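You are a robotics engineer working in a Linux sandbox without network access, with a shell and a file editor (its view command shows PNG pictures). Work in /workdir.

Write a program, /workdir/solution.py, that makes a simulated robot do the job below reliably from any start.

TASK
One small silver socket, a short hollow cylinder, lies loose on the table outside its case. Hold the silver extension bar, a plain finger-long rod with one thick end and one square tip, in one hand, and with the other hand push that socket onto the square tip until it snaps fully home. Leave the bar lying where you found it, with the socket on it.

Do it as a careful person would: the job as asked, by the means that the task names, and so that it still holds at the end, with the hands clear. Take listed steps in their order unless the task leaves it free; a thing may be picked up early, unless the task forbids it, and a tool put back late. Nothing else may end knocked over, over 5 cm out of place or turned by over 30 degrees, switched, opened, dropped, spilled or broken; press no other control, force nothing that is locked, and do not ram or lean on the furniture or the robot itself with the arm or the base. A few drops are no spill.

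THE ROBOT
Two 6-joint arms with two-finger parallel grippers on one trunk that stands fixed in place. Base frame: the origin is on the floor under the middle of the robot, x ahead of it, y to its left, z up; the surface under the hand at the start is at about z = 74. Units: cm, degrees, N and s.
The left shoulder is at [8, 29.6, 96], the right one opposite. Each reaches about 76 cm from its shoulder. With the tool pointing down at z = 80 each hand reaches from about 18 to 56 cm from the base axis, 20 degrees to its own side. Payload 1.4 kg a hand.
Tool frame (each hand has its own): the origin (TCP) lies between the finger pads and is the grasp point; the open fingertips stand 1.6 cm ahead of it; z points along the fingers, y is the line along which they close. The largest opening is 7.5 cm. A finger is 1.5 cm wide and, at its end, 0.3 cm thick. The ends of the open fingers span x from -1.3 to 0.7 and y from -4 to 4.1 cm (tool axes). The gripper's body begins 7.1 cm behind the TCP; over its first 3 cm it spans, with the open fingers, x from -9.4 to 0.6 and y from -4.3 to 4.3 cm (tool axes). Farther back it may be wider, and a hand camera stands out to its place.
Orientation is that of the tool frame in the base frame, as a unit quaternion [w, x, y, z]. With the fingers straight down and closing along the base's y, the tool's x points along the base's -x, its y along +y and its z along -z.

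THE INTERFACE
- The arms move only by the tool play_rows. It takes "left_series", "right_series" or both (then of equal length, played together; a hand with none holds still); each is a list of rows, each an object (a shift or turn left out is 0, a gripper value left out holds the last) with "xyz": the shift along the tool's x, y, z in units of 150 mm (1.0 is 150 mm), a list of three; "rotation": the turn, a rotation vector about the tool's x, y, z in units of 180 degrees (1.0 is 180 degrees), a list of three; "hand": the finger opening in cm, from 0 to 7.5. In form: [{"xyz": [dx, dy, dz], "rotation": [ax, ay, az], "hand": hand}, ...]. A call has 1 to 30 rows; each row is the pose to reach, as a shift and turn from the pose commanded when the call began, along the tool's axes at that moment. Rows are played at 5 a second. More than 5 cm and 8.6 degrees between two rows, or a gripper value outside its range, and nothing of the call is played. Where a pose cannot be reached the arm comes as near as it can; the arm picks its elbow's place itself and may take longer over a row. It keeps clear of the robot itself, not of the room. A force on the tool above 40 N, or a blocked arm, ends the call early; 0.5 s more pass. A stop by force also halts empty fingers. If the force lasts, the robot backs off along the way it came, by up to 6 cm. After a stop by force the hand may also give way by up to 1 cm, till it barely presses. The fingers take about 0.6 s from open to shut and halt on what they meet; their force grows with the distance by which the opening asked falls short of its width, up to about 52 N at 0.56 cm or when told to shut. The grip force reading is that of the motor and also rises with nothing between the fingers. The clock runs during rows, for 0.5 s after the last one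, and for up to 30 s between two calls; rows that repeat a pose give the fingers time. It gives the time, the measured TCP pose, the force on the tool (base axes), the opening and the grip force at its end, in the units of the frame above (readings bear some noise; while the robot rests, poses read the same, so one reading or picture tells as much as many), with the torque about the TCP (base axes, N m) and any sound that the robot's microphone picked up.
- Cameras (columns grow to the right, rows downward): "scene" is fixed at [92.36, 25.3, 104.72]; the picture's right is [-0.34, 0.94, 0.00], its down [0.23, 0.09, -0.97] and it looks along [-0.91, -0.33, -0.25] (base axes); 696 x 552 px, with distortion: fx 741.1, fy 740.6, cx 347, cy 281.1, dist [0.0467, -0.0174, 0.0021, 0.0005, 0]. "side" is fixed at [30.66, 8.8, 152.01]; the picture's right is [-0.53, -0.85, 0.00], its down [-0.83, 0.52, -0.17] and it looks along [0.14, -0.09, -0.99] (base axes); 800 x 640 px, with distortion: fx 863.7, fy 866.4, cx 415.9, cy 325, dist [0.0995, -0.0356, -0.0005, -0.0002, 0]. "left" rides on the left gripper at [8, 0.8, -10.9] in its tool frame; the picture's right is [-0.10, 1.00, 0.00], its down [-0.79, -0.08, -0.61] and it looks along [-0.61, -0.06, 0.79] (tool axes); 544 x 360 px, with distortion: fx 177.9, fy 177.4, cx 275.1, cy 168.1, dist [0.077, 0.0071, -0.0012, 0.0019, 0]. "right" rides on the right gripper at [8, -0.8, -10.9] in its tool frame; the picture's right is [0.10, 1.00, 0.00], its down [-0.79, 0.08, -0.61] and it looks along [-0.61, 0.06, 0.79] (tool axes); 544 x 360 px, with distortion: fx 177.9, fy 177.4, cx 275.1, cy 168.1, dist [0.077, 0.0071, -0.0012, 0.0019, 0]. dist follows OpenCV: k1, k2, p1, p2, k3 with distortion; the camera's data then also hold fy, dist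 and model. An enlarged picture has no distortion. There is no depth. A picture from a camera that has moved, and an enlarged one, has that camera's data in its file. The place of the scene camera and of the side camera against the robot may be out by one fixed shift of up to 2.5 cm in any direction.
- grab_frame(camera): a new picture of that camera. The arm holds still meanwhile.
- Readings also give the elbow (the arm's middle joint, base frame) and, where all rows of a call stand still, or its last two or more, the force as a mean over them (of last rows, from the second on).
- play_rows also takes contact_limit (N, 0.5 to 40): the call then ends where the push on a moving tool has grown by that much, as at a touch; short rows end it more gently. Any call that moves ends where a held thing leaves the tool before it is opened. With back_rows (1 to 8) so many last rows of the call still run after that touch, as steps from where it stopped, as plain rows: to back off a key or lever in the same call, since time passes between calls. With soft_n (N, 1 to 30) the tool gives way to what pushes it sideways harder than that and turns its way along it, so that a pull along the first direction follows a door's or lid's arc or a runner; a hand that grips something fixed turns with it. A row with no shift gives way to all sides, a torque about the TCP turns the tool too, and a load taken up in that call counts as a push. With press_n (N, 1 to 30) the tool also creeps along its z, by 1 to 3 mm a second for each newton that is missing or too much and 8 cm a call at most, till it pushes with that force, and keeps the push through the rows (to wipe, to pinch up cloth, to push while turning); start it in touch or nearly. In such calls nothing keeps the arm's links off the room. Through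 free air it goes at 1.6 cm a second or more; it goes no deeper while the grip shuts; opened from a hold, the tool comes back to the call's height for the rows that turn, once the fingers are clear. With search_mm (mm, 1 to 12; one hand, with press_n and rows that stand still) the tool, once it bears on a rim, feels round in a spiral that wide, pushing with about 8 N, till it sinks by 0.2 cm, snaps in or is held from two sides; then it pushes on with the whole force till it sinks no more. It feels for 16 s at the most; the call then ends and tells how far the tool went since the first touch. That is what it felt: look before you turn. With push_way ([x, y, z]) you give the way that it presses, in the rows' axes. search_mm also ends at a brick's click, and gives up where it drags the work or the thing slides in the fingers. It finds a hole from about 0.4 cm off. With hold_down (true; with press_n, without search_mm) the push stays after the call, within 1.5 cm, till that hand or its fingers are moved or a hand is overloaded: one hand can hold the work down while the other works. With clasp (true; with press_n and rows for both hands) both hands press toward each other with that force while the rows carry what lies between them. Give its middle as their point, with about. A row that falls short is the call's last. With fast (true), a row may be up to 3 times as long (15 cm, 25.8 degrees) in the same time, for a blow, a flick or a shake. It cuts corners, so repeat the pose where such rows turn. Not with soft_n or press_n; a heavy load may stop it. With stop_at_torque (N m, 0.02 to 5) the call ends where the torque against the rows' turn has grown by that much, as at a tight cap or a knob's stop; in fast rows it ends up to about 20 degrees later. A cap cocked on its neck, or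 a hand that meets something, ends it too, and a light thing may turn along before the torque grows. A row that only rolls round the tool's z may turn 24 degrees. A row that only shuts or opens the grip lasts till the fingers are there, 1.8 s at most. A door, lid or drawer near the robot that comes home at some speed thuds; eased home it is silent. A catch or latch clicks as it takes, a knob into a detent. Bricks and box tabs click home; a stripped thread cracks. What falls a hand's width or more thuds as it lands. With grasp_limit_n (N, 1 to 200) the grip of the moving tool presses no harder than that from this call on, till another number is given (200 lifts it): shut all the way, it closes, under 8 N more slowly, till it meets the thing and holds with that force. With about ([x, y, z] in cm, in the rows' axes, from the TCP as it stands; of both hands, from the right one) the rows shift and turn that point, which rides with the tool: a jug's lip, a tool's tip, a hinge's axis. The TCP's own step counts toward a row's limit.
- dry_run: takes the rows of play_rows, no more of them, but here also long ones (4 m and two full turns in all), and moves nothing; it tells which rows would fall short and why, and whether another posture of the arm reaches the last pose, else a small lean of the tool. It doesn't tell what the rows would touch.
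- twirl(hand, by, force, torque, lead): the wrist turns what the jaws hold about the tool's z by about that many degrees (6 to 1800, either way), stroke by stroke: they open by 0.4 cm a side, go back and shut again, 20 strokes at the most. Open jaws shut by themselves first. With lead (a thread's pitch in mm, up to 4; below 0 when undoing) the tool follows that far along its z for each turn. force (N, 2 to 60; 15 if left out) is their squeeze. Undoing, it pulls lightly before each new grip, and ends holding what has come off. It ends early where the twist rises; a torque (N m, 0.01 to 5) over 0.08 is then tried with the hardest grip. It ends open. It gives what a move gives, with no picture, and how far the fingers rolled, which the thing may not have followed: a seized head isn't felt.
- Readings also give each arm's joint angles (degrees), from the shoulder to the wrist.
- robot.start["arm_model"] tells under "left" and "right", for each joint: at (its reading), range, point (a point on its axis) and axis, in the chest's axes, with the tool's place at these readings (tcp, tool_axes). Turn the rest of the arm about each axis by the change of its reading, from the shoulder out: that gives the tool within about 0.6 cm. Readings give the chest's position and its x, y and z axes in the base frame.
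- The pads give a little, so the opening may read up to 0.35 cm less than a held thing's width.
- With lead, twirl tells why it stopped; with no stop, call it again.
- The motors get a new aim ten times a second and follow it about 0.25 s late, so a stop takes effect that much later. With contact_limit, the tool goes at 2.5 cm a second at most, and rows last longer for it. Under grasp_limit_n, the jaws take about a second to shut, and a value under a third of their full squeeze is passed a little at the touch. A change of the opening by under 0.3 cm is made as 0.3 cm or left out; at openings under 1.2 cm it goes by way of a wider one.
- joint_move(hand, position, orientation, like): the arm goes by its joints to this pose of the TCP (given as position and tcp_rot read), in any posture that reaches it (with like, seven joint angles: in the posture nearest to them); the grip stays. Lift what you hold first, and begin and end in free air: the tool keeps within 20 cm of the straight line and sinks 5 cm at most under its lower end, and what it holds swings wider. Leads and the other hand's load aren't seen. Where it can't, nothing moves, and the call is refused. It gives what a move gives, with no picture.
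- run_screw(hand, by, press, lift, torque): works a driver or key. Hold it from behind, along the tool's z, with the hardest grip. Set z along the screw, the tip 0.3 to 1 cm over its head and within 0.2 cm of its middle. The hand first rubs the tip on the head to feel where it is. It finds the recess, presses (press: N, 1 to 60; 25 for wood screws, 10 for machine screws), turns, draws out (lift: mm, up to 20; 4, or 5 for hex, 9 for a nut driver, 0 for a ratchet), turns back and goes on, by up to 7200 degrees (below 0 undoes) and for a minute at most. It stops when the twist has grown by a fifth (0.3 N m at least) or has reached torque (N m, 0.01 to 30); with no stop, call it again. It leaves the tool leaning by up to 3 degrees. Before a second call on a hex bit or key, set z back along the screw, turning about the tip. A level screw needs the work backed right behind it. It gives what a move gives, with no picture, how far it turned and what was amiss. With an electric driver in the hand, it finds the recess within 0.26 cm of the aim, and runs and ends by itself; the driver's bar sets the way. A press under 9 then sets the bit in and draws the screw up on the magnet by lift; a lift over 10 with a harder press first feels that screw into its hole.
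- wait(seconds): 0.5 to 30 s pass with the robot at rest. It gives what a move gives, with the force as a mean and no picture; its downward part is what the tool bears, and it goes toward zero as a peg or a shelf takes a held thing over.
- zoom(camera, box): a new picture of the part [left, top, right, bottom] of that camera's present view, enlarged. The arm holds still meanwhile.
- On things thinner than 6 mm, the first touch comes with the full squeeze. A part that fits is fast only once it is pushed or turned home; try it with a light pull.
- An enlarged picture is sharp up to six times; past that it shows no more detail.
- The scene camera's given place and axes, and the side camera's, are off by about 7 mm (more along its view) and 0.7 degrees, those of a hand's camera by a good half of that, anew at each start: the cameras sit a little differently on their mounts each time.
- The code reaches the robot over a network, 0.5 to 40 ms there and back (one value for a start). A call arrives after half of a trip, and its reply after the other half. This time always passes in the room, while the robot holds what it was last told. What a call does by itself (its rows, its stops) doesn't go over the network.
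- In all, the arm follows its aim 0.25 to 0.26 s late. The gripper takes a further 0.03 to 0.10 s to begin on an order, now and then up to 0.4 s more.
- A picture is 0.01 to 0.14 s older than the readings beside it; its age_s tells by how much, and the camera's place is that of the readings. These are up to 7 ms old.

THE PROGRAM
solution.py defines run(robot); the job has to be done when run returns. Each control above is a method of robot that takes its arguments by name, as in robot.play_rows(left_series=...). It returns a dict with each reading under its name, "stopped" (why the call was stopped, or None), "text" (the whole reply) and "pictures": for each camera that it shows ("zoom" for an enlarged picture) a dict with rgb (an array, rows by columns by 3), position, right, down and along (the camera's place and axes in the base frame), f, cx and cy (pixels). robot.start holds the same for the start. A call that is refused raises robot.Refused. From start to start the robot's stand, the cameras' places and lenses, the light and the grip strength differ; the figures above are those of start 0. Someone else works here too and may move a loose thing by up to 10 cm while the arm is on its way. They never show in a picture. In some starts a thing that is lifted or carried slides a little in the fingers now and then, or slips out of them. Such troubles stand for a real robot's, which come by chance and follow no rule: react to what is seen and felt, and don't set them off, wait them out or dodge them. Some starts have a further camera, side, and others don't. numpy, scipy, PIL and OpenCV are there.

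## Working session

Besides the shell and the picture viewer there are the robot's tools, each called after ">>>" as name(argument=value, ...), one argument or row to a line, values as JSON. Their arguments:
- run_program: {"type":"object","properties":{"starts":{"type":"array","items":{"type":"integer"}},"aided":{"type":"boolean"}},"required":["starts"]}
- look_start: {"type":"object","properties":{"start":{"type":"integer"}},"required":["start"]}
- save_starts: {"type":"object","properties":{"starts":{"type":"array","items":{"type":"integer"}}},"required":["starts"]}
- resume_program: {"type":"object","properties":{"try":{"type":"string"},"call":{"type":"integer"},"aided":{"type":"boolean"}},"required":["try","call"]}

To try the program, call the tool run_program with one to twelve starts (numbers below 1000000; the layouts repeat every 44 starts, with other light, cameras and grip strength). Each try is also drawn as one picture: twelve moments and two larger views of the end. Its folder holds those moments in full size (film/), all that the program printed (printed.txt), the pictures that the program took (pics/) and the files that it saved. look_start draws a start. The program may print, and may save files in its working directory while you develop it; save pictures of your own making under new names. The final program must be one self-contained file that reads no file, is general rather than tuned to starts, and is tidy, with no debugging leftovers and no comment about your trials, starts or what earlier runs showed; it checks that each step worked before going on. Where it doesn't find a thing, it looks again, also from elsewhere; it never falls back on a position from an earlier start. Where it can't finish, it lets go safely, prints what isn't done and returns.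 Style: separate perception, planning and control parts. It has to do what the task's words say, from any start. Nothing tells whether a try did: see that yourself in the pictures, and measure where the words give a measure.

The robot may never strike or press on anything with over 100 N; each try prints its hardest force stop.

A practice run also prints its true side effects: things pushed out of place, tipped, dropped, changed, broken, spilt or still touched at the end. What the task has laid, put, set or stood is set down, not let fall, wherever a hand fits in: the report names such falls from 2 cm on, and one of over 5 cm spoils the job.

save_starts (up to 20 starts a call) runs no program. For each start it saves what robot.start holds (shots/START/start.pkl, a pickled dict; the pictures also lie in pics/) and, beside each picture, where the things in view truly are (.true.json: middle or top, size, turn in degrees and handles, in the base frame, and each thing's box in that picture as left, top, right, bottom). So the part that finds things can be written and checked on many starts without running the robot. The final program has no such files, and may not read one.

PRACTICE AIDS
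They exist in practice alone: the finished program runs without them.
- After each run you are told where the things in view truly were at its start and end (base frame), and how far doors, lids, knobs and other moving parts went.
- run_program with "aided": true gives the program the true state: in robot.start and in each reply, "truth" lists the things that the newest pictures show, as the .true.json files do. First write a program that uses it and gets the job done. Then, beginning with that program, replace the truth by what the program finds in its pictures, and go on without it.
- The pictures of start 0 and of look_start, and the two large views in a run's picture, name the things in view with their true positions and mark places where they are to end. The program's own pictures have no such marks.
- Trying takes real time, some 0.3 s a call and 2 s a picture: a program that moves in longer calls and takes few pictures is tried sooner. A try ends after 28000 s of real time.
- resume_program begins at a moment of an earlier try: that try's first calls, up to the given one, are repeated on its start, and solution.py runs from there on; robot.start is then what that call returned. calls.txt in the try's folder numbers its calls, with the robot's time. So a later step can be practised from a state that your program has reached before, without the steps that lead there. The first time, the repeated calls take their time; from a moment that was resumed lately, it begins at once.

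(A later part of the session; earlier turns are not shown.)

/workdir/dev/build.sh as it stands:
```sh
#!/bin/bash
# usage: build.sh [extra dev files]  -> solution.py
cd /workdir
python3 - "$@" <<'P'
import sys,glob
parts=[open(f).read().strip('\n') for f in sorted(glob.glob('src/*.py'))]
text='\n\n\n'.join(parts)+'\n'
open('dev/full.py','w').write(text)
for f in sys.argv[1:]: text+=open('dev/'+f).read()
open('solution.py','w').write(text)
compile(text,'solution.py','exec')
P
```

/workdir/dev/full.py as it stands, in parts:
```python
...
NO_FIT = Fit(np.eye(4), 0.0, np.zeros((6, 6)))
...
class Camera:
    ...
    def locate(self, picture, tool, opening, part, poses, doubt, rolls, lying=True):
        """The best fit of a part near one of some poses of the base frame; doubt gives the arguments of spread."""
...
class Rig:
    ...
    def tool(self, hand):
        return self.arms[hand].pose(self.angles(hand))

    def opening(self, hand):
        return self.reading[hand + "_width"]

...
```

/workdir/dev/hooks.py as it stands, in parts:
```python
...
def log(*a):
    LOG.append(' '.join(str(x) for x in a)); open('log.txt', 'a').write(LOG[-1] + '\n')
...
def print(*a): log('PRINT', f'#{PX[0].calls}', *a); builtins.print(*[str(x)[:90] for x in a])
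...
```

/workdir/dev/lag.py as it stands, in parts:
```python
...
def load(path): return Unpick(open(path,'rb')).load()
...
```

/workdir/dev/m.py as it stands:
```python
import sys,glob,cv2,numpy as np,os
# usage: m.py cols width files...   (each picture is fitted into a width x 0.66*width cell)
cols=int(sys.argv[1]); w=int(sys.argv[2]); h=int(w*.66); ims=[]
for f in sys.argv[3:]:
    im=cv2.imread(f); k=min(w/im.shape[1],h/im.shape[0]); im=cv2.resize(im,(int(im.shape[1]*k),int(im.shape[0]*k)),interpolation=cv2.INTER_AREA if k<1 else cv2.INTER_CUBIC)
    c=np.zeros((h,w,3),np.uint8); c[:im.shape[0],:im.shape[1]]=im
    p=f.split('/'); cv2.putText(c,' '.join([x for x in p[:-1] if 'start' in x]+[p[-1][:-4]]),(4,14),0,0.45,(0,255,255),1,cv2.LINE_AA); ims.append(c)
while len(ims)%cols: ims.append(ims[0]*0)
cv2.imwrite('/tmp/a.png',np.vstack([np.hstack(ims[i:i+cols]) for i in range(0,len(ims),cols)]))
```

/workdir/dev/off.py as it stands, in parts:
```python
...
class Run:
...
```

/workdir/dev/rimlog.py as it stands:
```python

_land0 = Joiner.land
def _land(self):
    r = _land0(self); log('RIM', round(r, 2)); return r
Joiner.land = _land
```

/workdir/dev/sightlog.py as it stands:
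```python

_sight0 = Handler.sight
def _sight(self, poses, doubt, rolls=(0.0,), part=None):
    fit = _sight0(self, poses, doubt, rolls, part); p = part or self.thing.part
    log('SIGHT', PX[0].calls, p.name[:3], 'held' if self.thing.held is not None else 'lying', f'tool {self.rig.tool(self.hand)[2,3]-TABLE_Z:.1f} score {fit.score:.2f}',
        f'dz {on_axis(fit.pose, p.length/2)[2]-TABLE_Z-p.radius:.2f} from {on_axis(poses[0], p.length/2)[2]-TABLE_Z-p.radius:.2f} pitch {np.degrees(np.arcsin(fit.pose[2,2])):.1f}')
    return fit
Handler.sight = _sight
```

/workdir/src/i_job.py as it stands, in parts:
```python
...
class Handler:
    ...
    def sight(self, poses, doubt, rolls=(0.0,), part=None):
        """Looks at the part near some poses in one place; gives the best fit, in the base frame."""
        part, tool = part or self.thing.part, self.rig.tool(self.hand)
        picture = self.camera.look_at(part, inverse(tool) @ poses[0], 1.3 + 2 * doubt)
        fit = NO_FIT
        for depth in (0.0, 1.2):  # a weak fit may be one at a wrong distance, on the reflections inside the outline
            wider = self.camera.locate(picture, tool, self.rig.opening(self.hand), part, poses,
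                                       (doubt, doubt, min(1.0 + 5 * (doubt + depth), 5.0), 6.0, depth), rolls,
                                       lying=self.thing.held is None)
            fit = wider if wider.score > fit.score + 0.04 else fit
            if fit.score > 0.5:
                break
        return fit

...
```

```bash
cd /workdir && python3 - <<'P'
import glob,re,numpy as np
np.set_printoptions(precision=2, suppress=True, linewidth=200)
R=[]
for f in glob.glob('runs/046_*/log.txt'):
    for l in open(f):
        if l.startswith('SIGHT') and 'lying' in l:
            w=l.split(); R.append((w[2],float(w[5]),float(w[7]),float(w[9]),float(w[13]),f[5:17],int(w[1])))
for part in ('bar','soc'):
  for lo,hi in ((20,40),(8,20),(5,8),(3.5,5),(0,3.5)):
    S=[r for r in R if r[0]==part and lo<=r[1]<hi and r[2]>0.33]
    if S:
        a=np.array([r[2:5] for r in S]); print(part,lo,hi,len(S),'score',np.percentile(a[:,0],[0,50,100]),'dz',np.percentile(a[:,1],[0,10,50,90,100]),'pitch',np.percentile(a[:,2],[0,10,50,90,100]))
print([r for r in R if r[2]<0.42])
P
for s in 44 45 46 47 5 7 9 12; do echo == $s; grep -E "^take |held|FAULT|PRINT|snap" runs/046_start$s/log.txt | grep -v SIGHT | cut -c1-130; done
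```

```text
bar 20 40 20 score [0.42 0.49 0.54] dz [-2.37 -1.48 -0.68  0.31  1.17] pitch [-5.7  -2.49  0.4   3.06  5.3 ]
bar 8 20 20 score [0.43 0.51 0.58] dz [-0.92 -0.62 -0.29  0.19  2.3 ] pitch [-5.5  -4.54 -1.45  0.58  1.7 ]
bar 5 8 35 score [0.41 0.52 0.7 ] dz [-0.8  -0.65 -0.21  0.34  0.93] pitch [-8.5  -4.78 -0.3   2.6   4.4 ]
bar 3.5 5 19 score [0.46 0.63 0.69] dz [-0.75 -0.64 -0.26  0.23  0.41] pitch [-10.4   -3.72  -1.5   -0.22   1.2 ]
bar 0 3.5 60 score [0.43 0.65 0.73] dz [-0.74 -0.62 -0.21  0.28  0.45] pitch [-9.4  -5.   -1.85 -0.1   1.2 ]
soc 20 40 13 score [0.38 0.41 0.44] dz [-1.06 -0.94 -0.25  0.89  0.92] pitch [-2.2  -1.74  1.4   3.16  4.1 ]
soc 8 20 14 score [0.4  0.45 0.56] dz [-0.61 -0.39  0.11  0.98  1.23] pitch [-2.2  -1.69  0.65  1.87  2.2 ]
soc 5 8 15 score [0.5  0.53 0.62] dz [-0.4  -0.25  0.33  0.8   1.1 ] pitch [-2.7  -2.08  0.8   2.54  3.2 ]
soc 3.5 5 13 score [0.48 0.52 0.6 ] dz [-0.37 -0.3   0.    0.76  1.06] pitch [-2.3  -2.04  0.7   1.76  3.7 ]
soc 0 3.5 36 score [0.47 0.52 0.64] dz [-0.43 -0.32 -0.04  0.78  1.09] pitch [-2.7  -2.1   0.75  2.4   3.8 ]
[('soc', 24.7, 0.38, 0.89, 3.4, '046_start46/', 106), ('soc', 24.8, 0.41, 0.89, 1.9, '046_start45/', 223), ('soc', 24.7, 0.39, -0.82, -1.8, '046_start5/l', 8), ('bar', 8.5, 0.04, 1.84, -1.8, '046_start5/l', 64), ('bar', 24.0, 0.24, -0.16, -0.6, '046_start5/l', 70), ('soc', 24.7, 0.4, 0.59, 2.2, '046_start7/l', 8), ('soc', 24.6, 0.38, 0.92, 4.1, '046_start7/l', 99), ('bar', 6.7, 0.41, 0.29, -3.6, '046_start44/', 342), ('soc', 24.7, 0.41, -0.52, -2.2, '046_start9/l', 90), ('soc', 24.8, 0.4, -0.45, -0.5, '046_start12/', 8), ('soc', 10.9, 0.4, -0.61, -1.2, '046_start12/', 11), ('soc', 24.1, 0.41, -0.97, 1.8, '046_start12/', 56), ('soc', 24.6, 0.41, -0.28, 1.4, '046_start12/', 148), ('soc', 10.6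, 0.4, -0.26, 1.3, '046_start12/', 151), ('soc', 24.6, 0.41, 0.23, 1.1, '046_start47/', 114)]
== 44
take #1 t=3.8 left
  held left [ 0.   -0.02  0.21] [-0.  -0.1 -0.9] roll 165 0
FAULT displace (44, 8) 90 2
take #54 t=78.0 left
  held left [-3.17 -0.18  2.19] [ -45.6   -0.3 -173.3] roll 173 None
FAULT displaced
take #110 t=162.9 left
  held left [-1.44  0.06  0.36] [ -50.9   -0.1 -172.5] roll -92 2
take #160 t=235.7 left
  held left [-0.07  0.    0.25] [-0.   0.8  0.9] roll 173 0
take #199 t=292.8 right
  held right [ 0.1  -0.    0.07] [-0.   0.4  0.2] roll 122 0
#268 t=387.6 None ['heard: snap']
  held left [0.02 0.01 0.11] [-0.   1.6  0.1] roll 175 0
take #291 t=430.9 left
  held left [-1.64  0.08  0.53] [ 50.6  -0.5 171.7] roll 104 2
PRINT #344 The socket is on the bar, and the bar lies where it was found.
== 45
take #1 t=3.8 left
  held left [ 0.01 -0.02  0.2 ] [ 0.   0.5 -0.1] roll 175 0
FAULT displace (46, 12) 170 2
take #49 t=77.6 left
  held left [-1.6   0.    0.45] [ 48.3  -0.5 172.1] roll 163 2
FAULT displaced
take #109 t=166.6 left
  held left [-1.58 -0.03  0.61] [ 49.4  -0.3 172.5] roll -179 2
take #177 t=255.3 left
  held left [ 0.   -0.05  0.26] [ 0.   0.5 -1.4] roll 11 0
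take #216 t=311.9 right
  held right [-0.07 -0.01  0.14] [-0.  -0.4 -0.3] roll 62 0
#279 t=400.5 None ['heard: snap']
  held left [ 0.08 -0.02  0.12] [ 0.   1.3 -0.2] roll 10 0
take #301 t=443.1 left
  held left [-1.67  0.03  0.57] [ 49.9  -0.4 172. ] roll 146 2
PRINT #352 The socket is on the bar, and the bar lies where it was found.
== 46
take #1 t=3.8 left
#51 t=70.1 stopped in row 2 (left hand): the held thing left the tool; the commanded pose is now the measured one ['stopped in row
PRINT #51 Setback: stopped in row 2 (left hand): the held thing left the tool
take #51 t=70.1 left
  held left [-0.01 -0.04  0.14] [ 0.   0.8 -1.3] roll 10 0
take #99 t=138.1 right
  held right [-0.1   0.01  0.12] [-0.   0.   0.1] roll 1 0
#159 t=217.6 None ['heard: snap']
  held left [ 0.01 -0.02  0.09] [ 0.   1.3 -0.2] roll 9 0
PRINT #182 The socket is on the bar, and the bar lies where it was found.
== 47
take #1 t=3.8 left
  held left [-0.05 -0.02  0.25] [ 0.   0.5 -0.9] roll 158 0
FAULT displace (55, 12) 40 0
FAULT displaced
take #64 t=95.1 left
  held left [ 0.2  -0.02  0.1 ] [ 0.   0.3 -1. ] roll 160 0
take #107 t=154.8 right
  held right [-0.07 -0.01  0.12] [-0.  -0.2 -0.1] roll 122 0
#179 t=253.0 None ['heard: snap']
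  held left [0.22 0.01 0.06] [-0.   0.8  0.1] roll 158 0
PRINT #204 The socket is on the bar, and the bar lies where it was found.
== 5
take #1 t=3.8 right
  held right [0.07 0.   0.07] [-0.  0.  0.] roll -3 0
FAULT displace (42, -12) 100 0
FAULT displaced
take #53 t=69.1 left
  held left [0.21 0.04 0.21] [-0.   0.3  0.9] roll 171 0
take #126 t=191.6 right
  held right [-0.09  0.01  0.09] [ 0.  -0.4  0. ] roll -1 0
#187 t=273.1 None ['heard: snap']
  held left [0.21 0.02 0.18] [-0.   1.3  0. ] roll 171 0
PRINT #215 The socket is on the bar, and the bar lies where it was found.
== 7
take #1 t=3.8 right
  held right [ 0.06 -0.01  0.03] [ 0.   1.1 -0.5] roll 63 0
FAULT displace (56, 4) -20 5
FAULT displaced
take #51 t=63.6 left
  held left [ 0.06 -0.01  0.21] [ 0.   0.1 -0.1] roll 159 0
take #92 t=123.0 right
  held right [ 0.12 -0.02  0.21] [-0.  -0.3 -0.2] roll 36 5
#165 t=218.1 None ['heard: snap']
  held left [ 0.06 -0.    0.17] [-0.   1.1  0.2] roll 158 0
PRINT #191 The socket is on the bar, and the bar lies where it was found.
== 9
take #1 t=3.8 left
#38 t=55.4 stopped in row 5 (left hand): the held thing left the tool; the commanded pose is now the measured one ['stopped in row
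PRINT #38 Setback: stopped in row 5 (left hand): the held thing left the tool
take #38 t=55.4 left
  held left [0.04 0.01 0.16] [-0.   0.1  0.3] roll 161 0
take #83 t=119.9 right
  held right [-0.21  0.    0.19] [-0.   0.2  0.7] roll -1 0
#145 t=200.9 None ['heard: snap']
  held left [0.04 0.02 0.15] [-0.   0.4  0.4] roll 160 0
PRINT #170 The socket is on the bar, and the bar lies where it was found.
== 12
take #1 t=3.8 right
  held right [-0.11 -0.03  0.13] [ 0.   0.  -1.1] roll 58 0
FAULT displace (41, 3) -150 3
take #48 t=62.8 right
  held right [-1.75 -0.02  0.74] [ -74.    -0.  -164.1] roll 1 3
FAULT displaced
take #99 t=131.4 left
  held left [ 0.1  -0.04  0.04] [ 0.   0.7 -1.3] roll 156 0
take #141 t=185.7 right
  held right [-1.83 -0.    0.72] [ 72.2  -0.2 164.6] roll 1 3
take #189 t=244.0 right
  held right [-0.   -0.02  0.14] [ 0.   0.2 -0.3] roll 123 0
#251 t=335.7 None ['heard: snap']
  held left [ 0.07 -0.02  0.06] [ 0.   1.3 -0.1] roll 152 0
PRINT #276 The socket is on the bar, and the bar lies where it was found.
```

```bash
cd /workdir && sed -n '/^take #53/,/^take #126/p' runs/046_start5/log.txt | grep -E "SIGHT|truth|spots|fingers" | cut -c1-170 | head -50; echo; sed -n '/^take #54/,/^FAULT displaced/p' runs/046_start44/log.txt | grep -E "SIGHT|spots|fingers|held|truth" | cut -c1-170; python3 dev/m.py 3 520 runs/046_start5/o060.jpg runs/046_start5/o062.jpg runs/046_start5/o064.jpg runs/046_start5/o067.jpg runs/046_start5/o070.jpg; ls runs/046_start5/o0[5-7]*
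```

```text
  truth #55 t=72.6 [('ext', [53.0, 6.2, 74.7], 0.0, 92), ('10 ', [41.8, -11.9, 74.8], 8.0, 90)]
  fit #55 fingers 0.69 roll 0 d [-0.07  0.45  0.2 ] [0. 0. 0.]
  truth #56 t=72.6 [('ext', [53.0, 6.2, 74.7], 0.0, 92), ('10 ', [41.8, -11.9, 74.8], 8.0, 90)]
  spots #56 bar [[55.75, 3.0], [43.25, -15.75]]
  truth #57 t=72.6 [('ext', [53.0, 6.2, 74.7], 0.0, 92), ('10 ', [41.8, -11.9, 74.8], 8.0, 90)]
  truth #58 t=72.6 [('ext', [53.0, 6.2, 74.7], 0.0, 92), ('10 ', [41.8, -11.9, 74.8], 8.0, 90)]
  truth #59 t=72.6 [('ext', [53.0, 6.2, 74.7], 0.0, 92), ('10 ', [41.8, -11.9, 74.8], 8.0, 90)]
SIGHT 59 bar lying tool 24.7 score 0.42 dz -0.82 from -1.03 pitch -1.7
  truth #61 t=86.8 [('ext', [53.0, 6.2, 74.7], 0.0, 92), ('10 ', [41.8, -11.9, 74.8], 8.0, 90)]
  fit #61 fingers 0.69 roll 0 d [-0.07  0.41  0.26] [0.  0.  0.1]
  truth #62 t=86.8 [('ext', [53.0, 6.2, 74.7], 0.0, 92), ('10 ', [41.8, -11.9, 74.8], 8.0, 90)]
SIGHT 62 bar lying tool 10.6 score 0.44 dz 2.30 from -0.82 pitch 1.3
  truth #64 t=97.0 [('ext', [53.0, 6.2, 74.7], 0.0, 92), ('10 ', [41.8, -11.9, 74.8], 8.0, 90)]
SIGHT 64 bar lying tool 8.5 score 0.04 dz 1.84 from 2.30 pitch -1.8
  truth #66 t=107.1 [('ext', [53.0, 6.2, 74.7], 0.0, 92), ('10 ', [41.8, -11.9, 74.8], 8.0, 90)]
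  fit #66 fingers 0.78 roll 0 d [-0.07  0.42  0.26] [0.  0.  0.1]
  truth #67 t=107.1 [('ext', [53.0, 6.2, 74.7], 0.0, 92), ('10 ', [41.8, -11.9, 74.8], 8.0, 90)]
  spots #67 bar [[18.75, -5.0], [18.5, -11.25]]
  truth #68 t=107.1 [('ext', [53.0, 6.2, 74.7], 0.0, 92), ('10 ', [41.8, -11.9, 74.8], 8.0, 90)]
  truth #69 t=107.1 [('ext', [53.0, 6.2, 74.7], 0.0, 92), ('10 ', [41.8, -11.9, 74.8], 8.0, 90)]
  truth #70 t=107.1 [('ext', [53.0, 6.2, 74.7], 0.0, 92), ('10 ', [41.8, -11.9, 74.8], 8.0, 90)]
SIGHT 70 bar lying tool 24.0 score 0.24 dz -0.16 from -0.27 pitch -0.6
  truth #72 t=121.3 [('ext', [53.0, 6.2, 74.7], 0.0, 92), ('10 ', [41.8, -11.9, 74.8], 8.0, 90)]
  fit #72 fingers 0.79 roll 0 d [-0.07  0.42  0.26] [0.  0.  0.1]
  truth #73 t=121.3 [('ext', [53.0, 6.2, 74.7], 0.0, 92), ('10 ', [41.8, -11.9, 74.8], 8.0, 90)]
  spots #73 bar [[20.25, 22.25], [20.0, 17.0]]
  truth #74 t=121.3 [('ext', [53.0, 6.2, 74.7], 0.0, 92), ('10 ', [41.8, -11.9, 74.8], 8.0, 90)]
  truth #75 t=121.3 [('ext', [53.0, 6.2, 74.7], 0.0, 92), ('10 ', [41.8, -11.9, 74.8], 8.0, 90)]
  truth #77 t=129.0 [('ext', [53.0, 6.2, 74.7], 0.0, 92), ('10 ', [41.8, -11.9, 74.8], 8.0, 90)]
  fit #77 fingers 0.69 roll 0 d [-0.07  0.41  0.26] [0.  0.  0.1]
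  truth #78 t=129.0 [('ext', [53.0, 6.2, 74.7], 0.0, 92), ('10 ', [41.8, -11.9, 74.8], 8.0, 90)]
  spots #78 bar [[55.0, 3.0]]
  truth #79 t=129.0 [('ext', [53.0, 6.2, 74.7], 0.0, 92), ('10 ', [41.8, -11.9, 74.8], 8.0, 90)]
  truth #80 t=129.0 [('ext', [53.0, 6.2, 74.7], 0.0, 92), ('10 ', [41.8, -11.9, 74.8], 8.0, 90)]
SIGHT 80 bar lying tool 24.7 score 0.47 dz 1.17 from 0.79 pitch -2.0
  truth #82 t=141.6 [('ext', [53.0, 6.2, 74.7], 0.0, 92), ('10 ', [41.8, -11.9, 74.8], 8.0, 90)]
  fit #82 fingers 0.63 roll 0 d [-0.07  0.42  0.21] [0. 0. 0.]
  truth #83 t=141.6 [('ext', [53.0, 6.2, 74.7], 0.0, 92), ('10 ', [41.8, -11.9, 74.8], 8.0, 90)]
SIGHT 83 bar lying tool 11.6 score 0.49 dz 1.01 from 1.17 pitch 0.0
  truth #86 t=150.3 [('ext', [53.0, 6.2, 74.7], 0.0, 92), ('10 ', [41.8, -11.9, 74.8], 8.0, 90)]
SIGHT 86 bar lying tool 7.4 score 0.51 dz 0.33 from 1.01 pitch -0.3
  truth #89 t=155.0 [('ext', [53.0, 6.2, 74.7], 0.0, 92), ('10 ', [41.8, -11.9, 74.8], 8.0, 90)]
SIGHT 89 bar lying tool 4.6 score 0.58 dz 0.41 from 0.33 pitch -0.7
  truth #94 t=159.7 [('ext', [53.0, 6.2, 74.7], 0.0, 92), ('10 ', [41.8, -11.9, 74.8], 8.0, 90)]
SIGHT 94 bar lying tool 3.2 score 0.64 dz 0.41 from 0.41 pitch -0.9
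  truth #103 t=167.6 [('ext', [53.0, 6.2, 74.7], 0.0, 92), ('10 ', [41.8, -11.9, 74.8], 8.0, 90)]
SIGHT 103 bar lying tool 2.6 score 0.65 dz 0.45 from 0.41 pitch -0.9
  truth #112 t=175.2 [('ext', [53.0, 6.2, 74.7], 0.0, 92), ('10 ', [41.8, -11.9, 74.8], 8.0, 90)]
SIGHT 112 bar lying tool 2.6 score 0.65 dz 0.44 from 0.45 pitch -0.9
  truth #121 t=182.9 [('ext', [53.0, 6.2, 74.7], 0.0, 92), ('10 ', [41.8, -11.9, 74.8], 8.0, 90)]

  truth #57 t=84.1 [('ext', [38.0, 7.3, 74.7], 137.0, 92), ('10 ', [44.7, -5.0, 74.8], -90.0, 90)]
  fit #57 fingers 0.71 roll 0 d [-0.17  0.55  0.16] [0. 0. 0.]
  truth #58 t=84.1 [('ext', [38.0, 7.3, 74.7], 137.0, 92), ('10 ', [44.7, -5.0, 74.8], -90.0, 90)]
  spots #58 bar [[37.5, 8.25], [43.25, -3.75]]
  truth #59 t=84.1 [('ext', [38.0, 7.3, 74.7], 137.0, 92), ('10 ', [44.7, -5.0, 74.8], -90.0, 90)]
  truth #60 t=84.1 [('ext', [38.0, 7.3, 74.7], 137.0, 92), ('10 ', [44.7, -5.0, 74.8], -90.0, 90)]
  truth #61 t=84.1 [('ext', [38.0, 7.3, 74.7], 137.0, 92), ('10 ', [44.7, -5.0, 74.8], -90.0, 90)]
SIGHT 61 bar lying tool 24.1 score 0.49 dz -0.74 from -0.84 pitch -0.6
  truth #63 t=101.3 [('ext', [38.0, 7.3, 74.7], 137.0, 92), ('10 ', [44.7, -5.0, 74.8], -90.0, 90)]
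  fit #63 fingers 0.76 roll 0 d [-0.16  0.54  0.18] [0.  0.  0.1]
  truth #64 t=101.3 [('ext', [38.0, 7.3, 74.7], 137.0, 92), ('10 ', [44.7, -5.0, 74.8], -90.0, 90)]
SIGHT 64 bar lying tool 10.5 score 0.47 dz -0.55 from -0.74 pitch -5.5
  truth #66 t=108.1 [('ext', [38.0, 7.3, 74.7], 137.0, 92), ('10 ', [44.7, -5.0, 74.8], -90.0, 90)]
SIGHT 66 bar lying tool 6.8 score 0.51 dz -0.43 from -0.55 pitch -3.1
  truth #70 t=113.3 [('ext', [38.0, 7.3, 74.7], 137.0, 92), ('10 ', [44.7, -5.0, 74.8], -90.0, 90)]
SIGHT 70 bar lying tool 4.0 score 0.48 dz -0.48 from -0.43 pitch -3.3
  truth #74 t=117.0 [('ext', [38.0, 7.3, 74.7], 137.0, 92), ('10 ', [44.7, -5.0, 74.8], -90.0, 90)]
SIGHT 74 bar lying tool 2.4 score 0.48 dz -0.39 from -0.48 pitch -3.4
  truth #77 t=119.5 [('ext', [38.0, 7.3, 74.7], 137.0, 92), ('10 ', [44.7, -5.0, 74.8], -90.0, 90)]
SIGHT 77 bar lying tool 1.7 score 0.48 dz -0.43 from -0.39 pitch -3.1
  truth #86 t=127.5 [('ext', [38.0, 7.3, 74.7], 137.0, 92), ('10 ', [44.7, -5.0, 74.8], -90.0, 90)]
SIGHT 86 bar lying tool 1.6 score 0.48 dz -0.46 from -0.43 pitch -2.8
  truth #89 t=131.5 [('ext', [37.5, 7.9, 76.8], 136.0, 93), ('10 ', [44.7, -5.0, 74.8], -90.0, 90)]
SIGHT 89 bar held tool 3.8 score 0.51 dz -0.15 from 1.94 pitch -5.6
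  held left [-3.17 -0.18  2.19] [ -45.6   -0.3 -173.3] roll 173 None
runs/046_start5/o055.jpg
runs/046_start5/o057.jpg
runs/046_start5/o058.jpg
runs/046_start5/o059.jpg
runs/046_start5/o061.jpg
runs/046_start5/o062.jpg
runs/046_start5/o064.jpg
runs/046_start5/o066.jpg
runs/046_start5/o068.jpg
runs/046_start5/o069.jpg
runs/046_start5/o070.jpg
runs/046_start5/o072.jpg
runs/046_start5/o074.jpg
runs/046_start5/o075.jpg
runs/046_start5/o077.jpg
runs/046_start5/o079.jpg[ WARN:0@0.011] global loadsave.cpp:275 findDecoder imread_('runs/046_start5/o060.jpg'): can't open/read file: check file path/integrity
Traceback (most recent call last):
  File "/workdir/dev/m.py", line 5, in <module>
    im=cv2.imread(f); k=min(w/im.shape[1],h/im.shape[0]); im=cv2.resize(im,(int(im.shape[1]*k),int(im.shape[0]*k)),interpolation=cv2.INTER_AREA if k<1 else cv2.INTER_CUBIC)
                              ^^^^^^^^
AttributeError: 'NoneType' object has no attribute 'shape'
```

```bash
cd /workdir && grep -E "fit #(59|62|64|89) " runs/046_start5/log.txt | cut -c1-150; grep -E "fit #(89) " runs/046_start44/log.txt; python3 dev/m.py 3 520 runs/046_start5/o059.jpg runs/046_start5/o062.jpg runs/046_start5/o064.jpg runs/046_start44/o086.jpg runs/046_start44/o089.jpg runs/046_start5/o083.jpg
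```

```text
  fit #59 bar 0.42 roll 135 d [-0.26  0.06 -0.29] [ 1.6 -0.3  1.9]
  fit #59 bar 0.40 roll 60 d [-1.02  0.63  0.91] [4.8 0.  2.9]
  fit #59 bar 0.42 roll 135 d [-0.3   0.1  -0.42] [ 1.6 -0.1  2. ]
  fit #59 bar 0.40 roll 60 d [-1.03  0.42  1.92] [ 4.5 -0.3  2.8]
  fit #62 bar 0.44 roll 165 d [ 0.58  2.79 -1.39] [-1.2 -0.8  9.4]
  fit #62 bar 0.32 roll 0 d [0.4  1.73 2.98] [-2.4 -3.3 -1.4]
  fit #62 bar 0.44 roll 165 d [ 0.59  2.78 -1.39] [-1.1 -0.9  9. ]
  fit #62 bar 0.32 roll 90 d [0.39 1.71 3.05] [-2.6 -3.3 -1.2]
  fit #64 bar 0.04 roll 90 d [-0.16 -0.36  0.19] [-0.1  1.4 -0.8]
  fit #64 bar 0.03 roll 75 d [ 0.32 -0.72 -0.07] [ 0.8 -0.2 -2.2]
  fit #64 bar 0.04 roll 0 d [ 0.21 -0.32  0.65] [ 2.8 -1.4  0.5]
  fit #64 bar 0.04 roll 165 d [ 0.62 -0.76 -0.12] [ 1.1 -1.7  0.9]
  fit #89 bar 0.58 roll 0 d [-0.65  0.11 -0.02] [ 0.4 -0.3 -0.1]
  fit #89 bar 0.45 roll 0 d [-0.03 -0.22  0.21] [-0.9 -1.7  1. ]
  fit #89 bar 0.51 roll 15 d [ 0.02 -0.11  2.66] [-2.3  2.   2.5]
```

View /tmp/a.png

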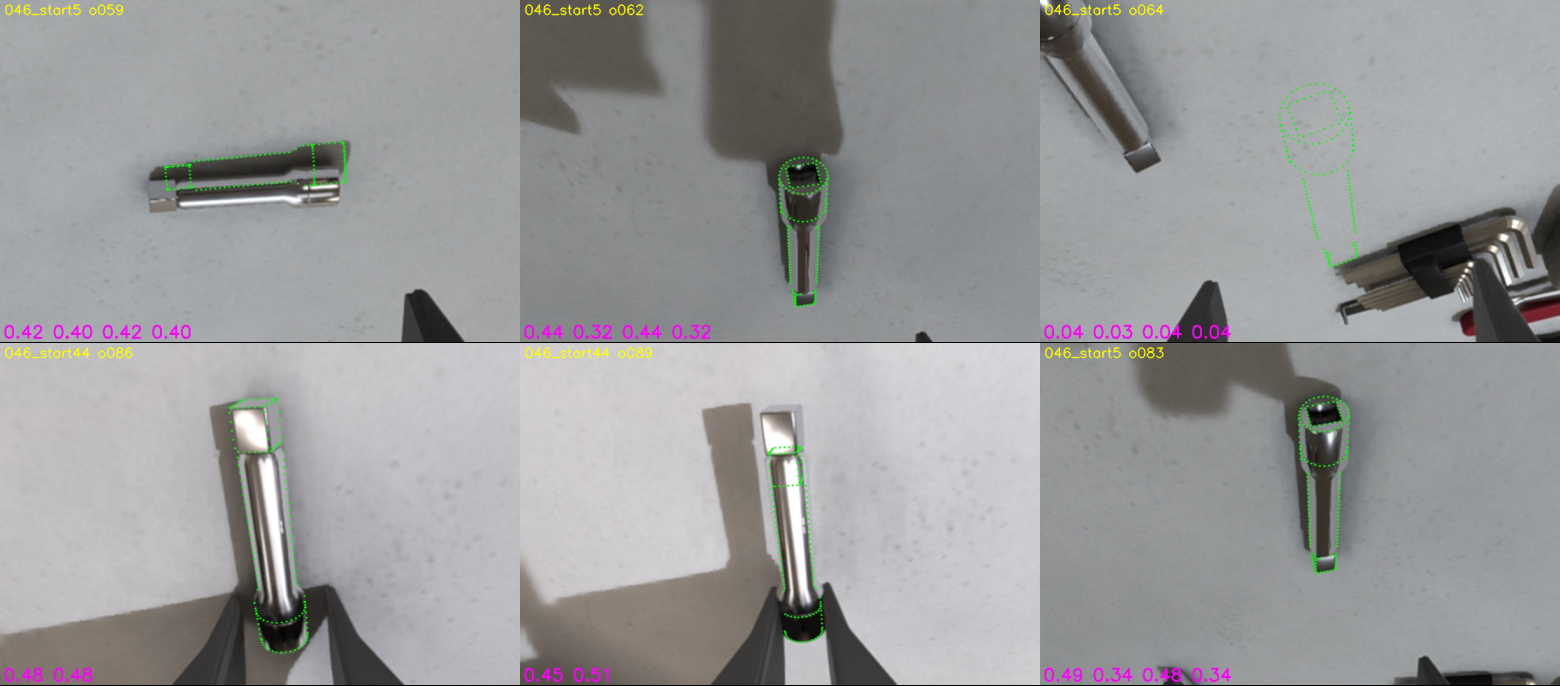

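```bash
cd /workdir && python3 - <<'P'
import pickle, numpy as np
T=pickle.load(open('runs/046_start5/trace.pkl','rb'))
for n,r in T:
    if 53<=n<=86:
        print(n, r['clock'], r['left_position'], r['left_tcp_rot'], r['left_joint angles'], r['left_wrist_force'], r['left_width'], '| R', r['right_position'])
P
sed -n 53,70p runs/046_start5/calls.txt; sed -n '/^take #53/,/fit #66/p' runs/046_start5/log.txt | grep "^#"
cat > dev/o4.py <<'P'
exec(open('/workdir/dev/off.py').read())
r=Run('046_start5')
for c in (59,62,64,83):
    j=json.load(open(r.zooms[c][:-4]+'.json')); print(c, {k:j[k] for k in j if k not in('rgb',)})
    job=r.job(c); print((job.rig.tool('left')@job.cameras['left'].mount)[:3].T)
P
dev/build.sh; python3 dev/o4.py
```

```text
53 69.1 [34.02, 25.86, 89.84] [0.24, 0.478, 0.834, -0.136] [-0.5, -5.2, 0.0, 129.7, 38.0, 62.7, -55.9] [0.2, -0.3, 1.0] 7.5 | R [34.35, -25.64, 89.77]
54 72.6 [35.94, 0.15, 98.75] [0.174, -0.001, 0.985, -0.006] [46.2, 27.5, 0.0, 68.0, 69.9, 103.8, 44.5] [-3.7, 4.6, -2.4] 7.5 | R [34.34, -25.67, 89.77]
60 86.8 [55.91, 6.87, 84.59] [0.204, 0.666, 0.693, -0.187] [20.0, 63.5, 0.0, 39.3, 63.0, 60.9, -64.0] [-13.4, 3.7, -0.9] 7.5 | R [34.31, -25.69, 89.75]
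63 97.0 [56.31, 7.13, 82.53] [0.265, 0.703, 0.645, -0.14] [20.1, 53.5, 0.0, 64.6, 40.2, 62.0, -69.4] [10.6, -3.6, -0.5] 5.5 | R [34.28, -25.67, 89.75]
65 107.1 [28.47, -0.04, 98.01] [0.003, 0.003, 1.0, 0.0] [48.3, 30.0, 0.0, 66.4, 83.4, 90.2, 48.0] [0.7, 1.1, -1.6] 7.5 | R [34.26, -25.68, 89.74]
71 121.3 [27.97, 24.1, 98.32] [-0.002, -0.001, 1.0, 0.005] [12.9, -0.1, 0.0, 104.0, 76.4, 90.5, 13.0] [2.7, -1.4, 1.1] 7.5 | R [34.25, -25.69, 89.73]
76 129.0 [32.9, 0.02, 98.73] [0.165, -0.297, 0.939, 0.047] [50.2, 29.0, 0.0, 65.3, 83.5, 109.7, 84.9] [-1.4, 2.3, -0.8] 7.5 | R [34.24, -25.7, 89.73]
81 141.6 [53.99, 6.05, 85.56] [0.187, 0.675, 0.686, -0.194] [21.6, 60.5, 0.0, 42.5, 64.6, 61.0, -64.3] [-2.0, -0.6, -1.3] 7.5 | R [34.23, -25.71, 89.73]
84 149.3 [55.43, 7.6, 82.39] [0.195, 0.691, 0.668, -0.195] [19.3, 64.1, 0.0, 42.9, 61.8, 59.9, -69.5] [-5.6, 0.0, 0.4] 5.5 | R [34.22, -25.73, 89.72]
85 150.3 [55.17, 7.79, 81.38] [0.191, 0.688, 0.671, -0.2] [19.1, 64.4, 0.0, 44.7, 60.4, 59.5, -69.5] [3.8, -1.5, -0.7] 5.5 | R [34.22, -25.73, 89.72]
53 69.1 s play_rows
54 72.6 s play_rows
55 72.6 s zoom
56 72.7 s zoom
57 72.8 s zoom
58 75.5 s zoom
59 78.3 s zoom
60 86.8 s play_rows
61 86.8 s zoom
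62 86.9 s zoom
63 97.0 s play_rows
64 97.0 s zoom
65 107.1 s play_rows
66 107.1 s zoom
67 107.2 s zoom
68 107.3 s zoom
69 110.3 s zoom
70 113.4 s zoom
59 {'position': [24.75, 1.06, 106.29], 'right': [0.0913, 0.9956, 0.0218], 'down': [0.531, -0.0672, 0.8447], 'along': [0.8425, -0.0655, -0.5348], 'f': 1075.7, 'cx': 159.2, 'cy': 431.3, 'age_s': 0.018}
[[  0.09   1.     0.02]
 [  0.53  -0.06   0.85]
 [  0.84  -0.07  -0.53]
 [ 24.3    1.22 106.08]]
62 {'position': [56.05, 19.56, 89.59], 'right': [0.9976, -0.0376, 0.0573], 'down': [-0.0668, -0.3487, 0.9348], 'along': [-0.0152, -0.9365, -0.3504], 'f': 492.5, 'cx': 292.9, 'cy': 405.8, 'age_s': 0.035}
[[ 1.   -0.04  0.06]
 [-0.07 -0.35  0.94]
 [-0.01 -0.94 -0.35]
 [56.26 19.82 89.34]]
64 {'position': [56.6, 19.87, 87.39], 'right': [0.9641, -0.1074, 0.2427], 'down': [-0.2645, -0.3162, 0.9111], 'along': [-0.0212, -0.9425, -0.3333], 'f': 722.2, 'cx': 325.8, 'cy': 355.1, 'age_s': 0.038}
[[ 0.96 -0.11  0.24]
 [-0.26 -0.32  0.91]
 [-0.02 -0.94 -0.33]
 [56.78 20.14 87.11]]
83 {'position': [54.62, 18.73, 90.53], 'right': [0.9973, -0.069, 0.0268], 'down': [-0.0498, -0.3585, 0.9322], 'along': [-0.0548, -0.9309, -0.361], 'f': 496.3, 'cx': 273.7, 'cy': 386.8, 'age_s': 0.042}
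[[ 1.   -0.07  0.04]
 [-0.06 -0.36  0.93]
 [-0.05 -0.93 -0.36]
 [54.88 18.91 90.47]]
```

```bash
cd /workdir && python3 - <<'P'
def sub(path, old, new, n=1):
    s=open(path).read(); assert s.count(old)==n, (path, old, s.count(old)); open(path,'w').write(s.replace(old,new))
sub('src/i_job.py', '''        fit = NO_FIT
        for depth in (0.0, 1.2):  # a weak fit may be one at a wrong distance, on the reflections inside the outline
            wider = self.camera.locate(picture, tool, self.rig.opening(self.hand), part, poses,
                                       (doubt, doubt, min(1.0 + 5 * (doubt + depth), 5.0), 6.0, depth), rolls,
                                       lying=self.thing.held is None)
            fit = wider if wider.score > fit.score + 0.04 else fit
            if fit.score > 0.5:
                break
''', '''        fit, lying = NO_FIT, self.thing.held is None
        for depth in (0.0, 1.2):  # a weak fit of a lying part may be one at a wrong distance
            wider = self.camera.locate(picture, tool, self.rig.opening(self.hand), part, poses,
                                       (doubt, doubt, min(1.0 + 5 * (doubt + depth), 5.0), 6.0, depth), rolls, lying)
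            fit = wider if wider.score > fit.score + 0.04 else fit
            if fit.score > 0.5 or not lying:
                break
''')
P
dev/build.sh hooks.py rimlog.py sightlog.py
```

```text
(no output)
```

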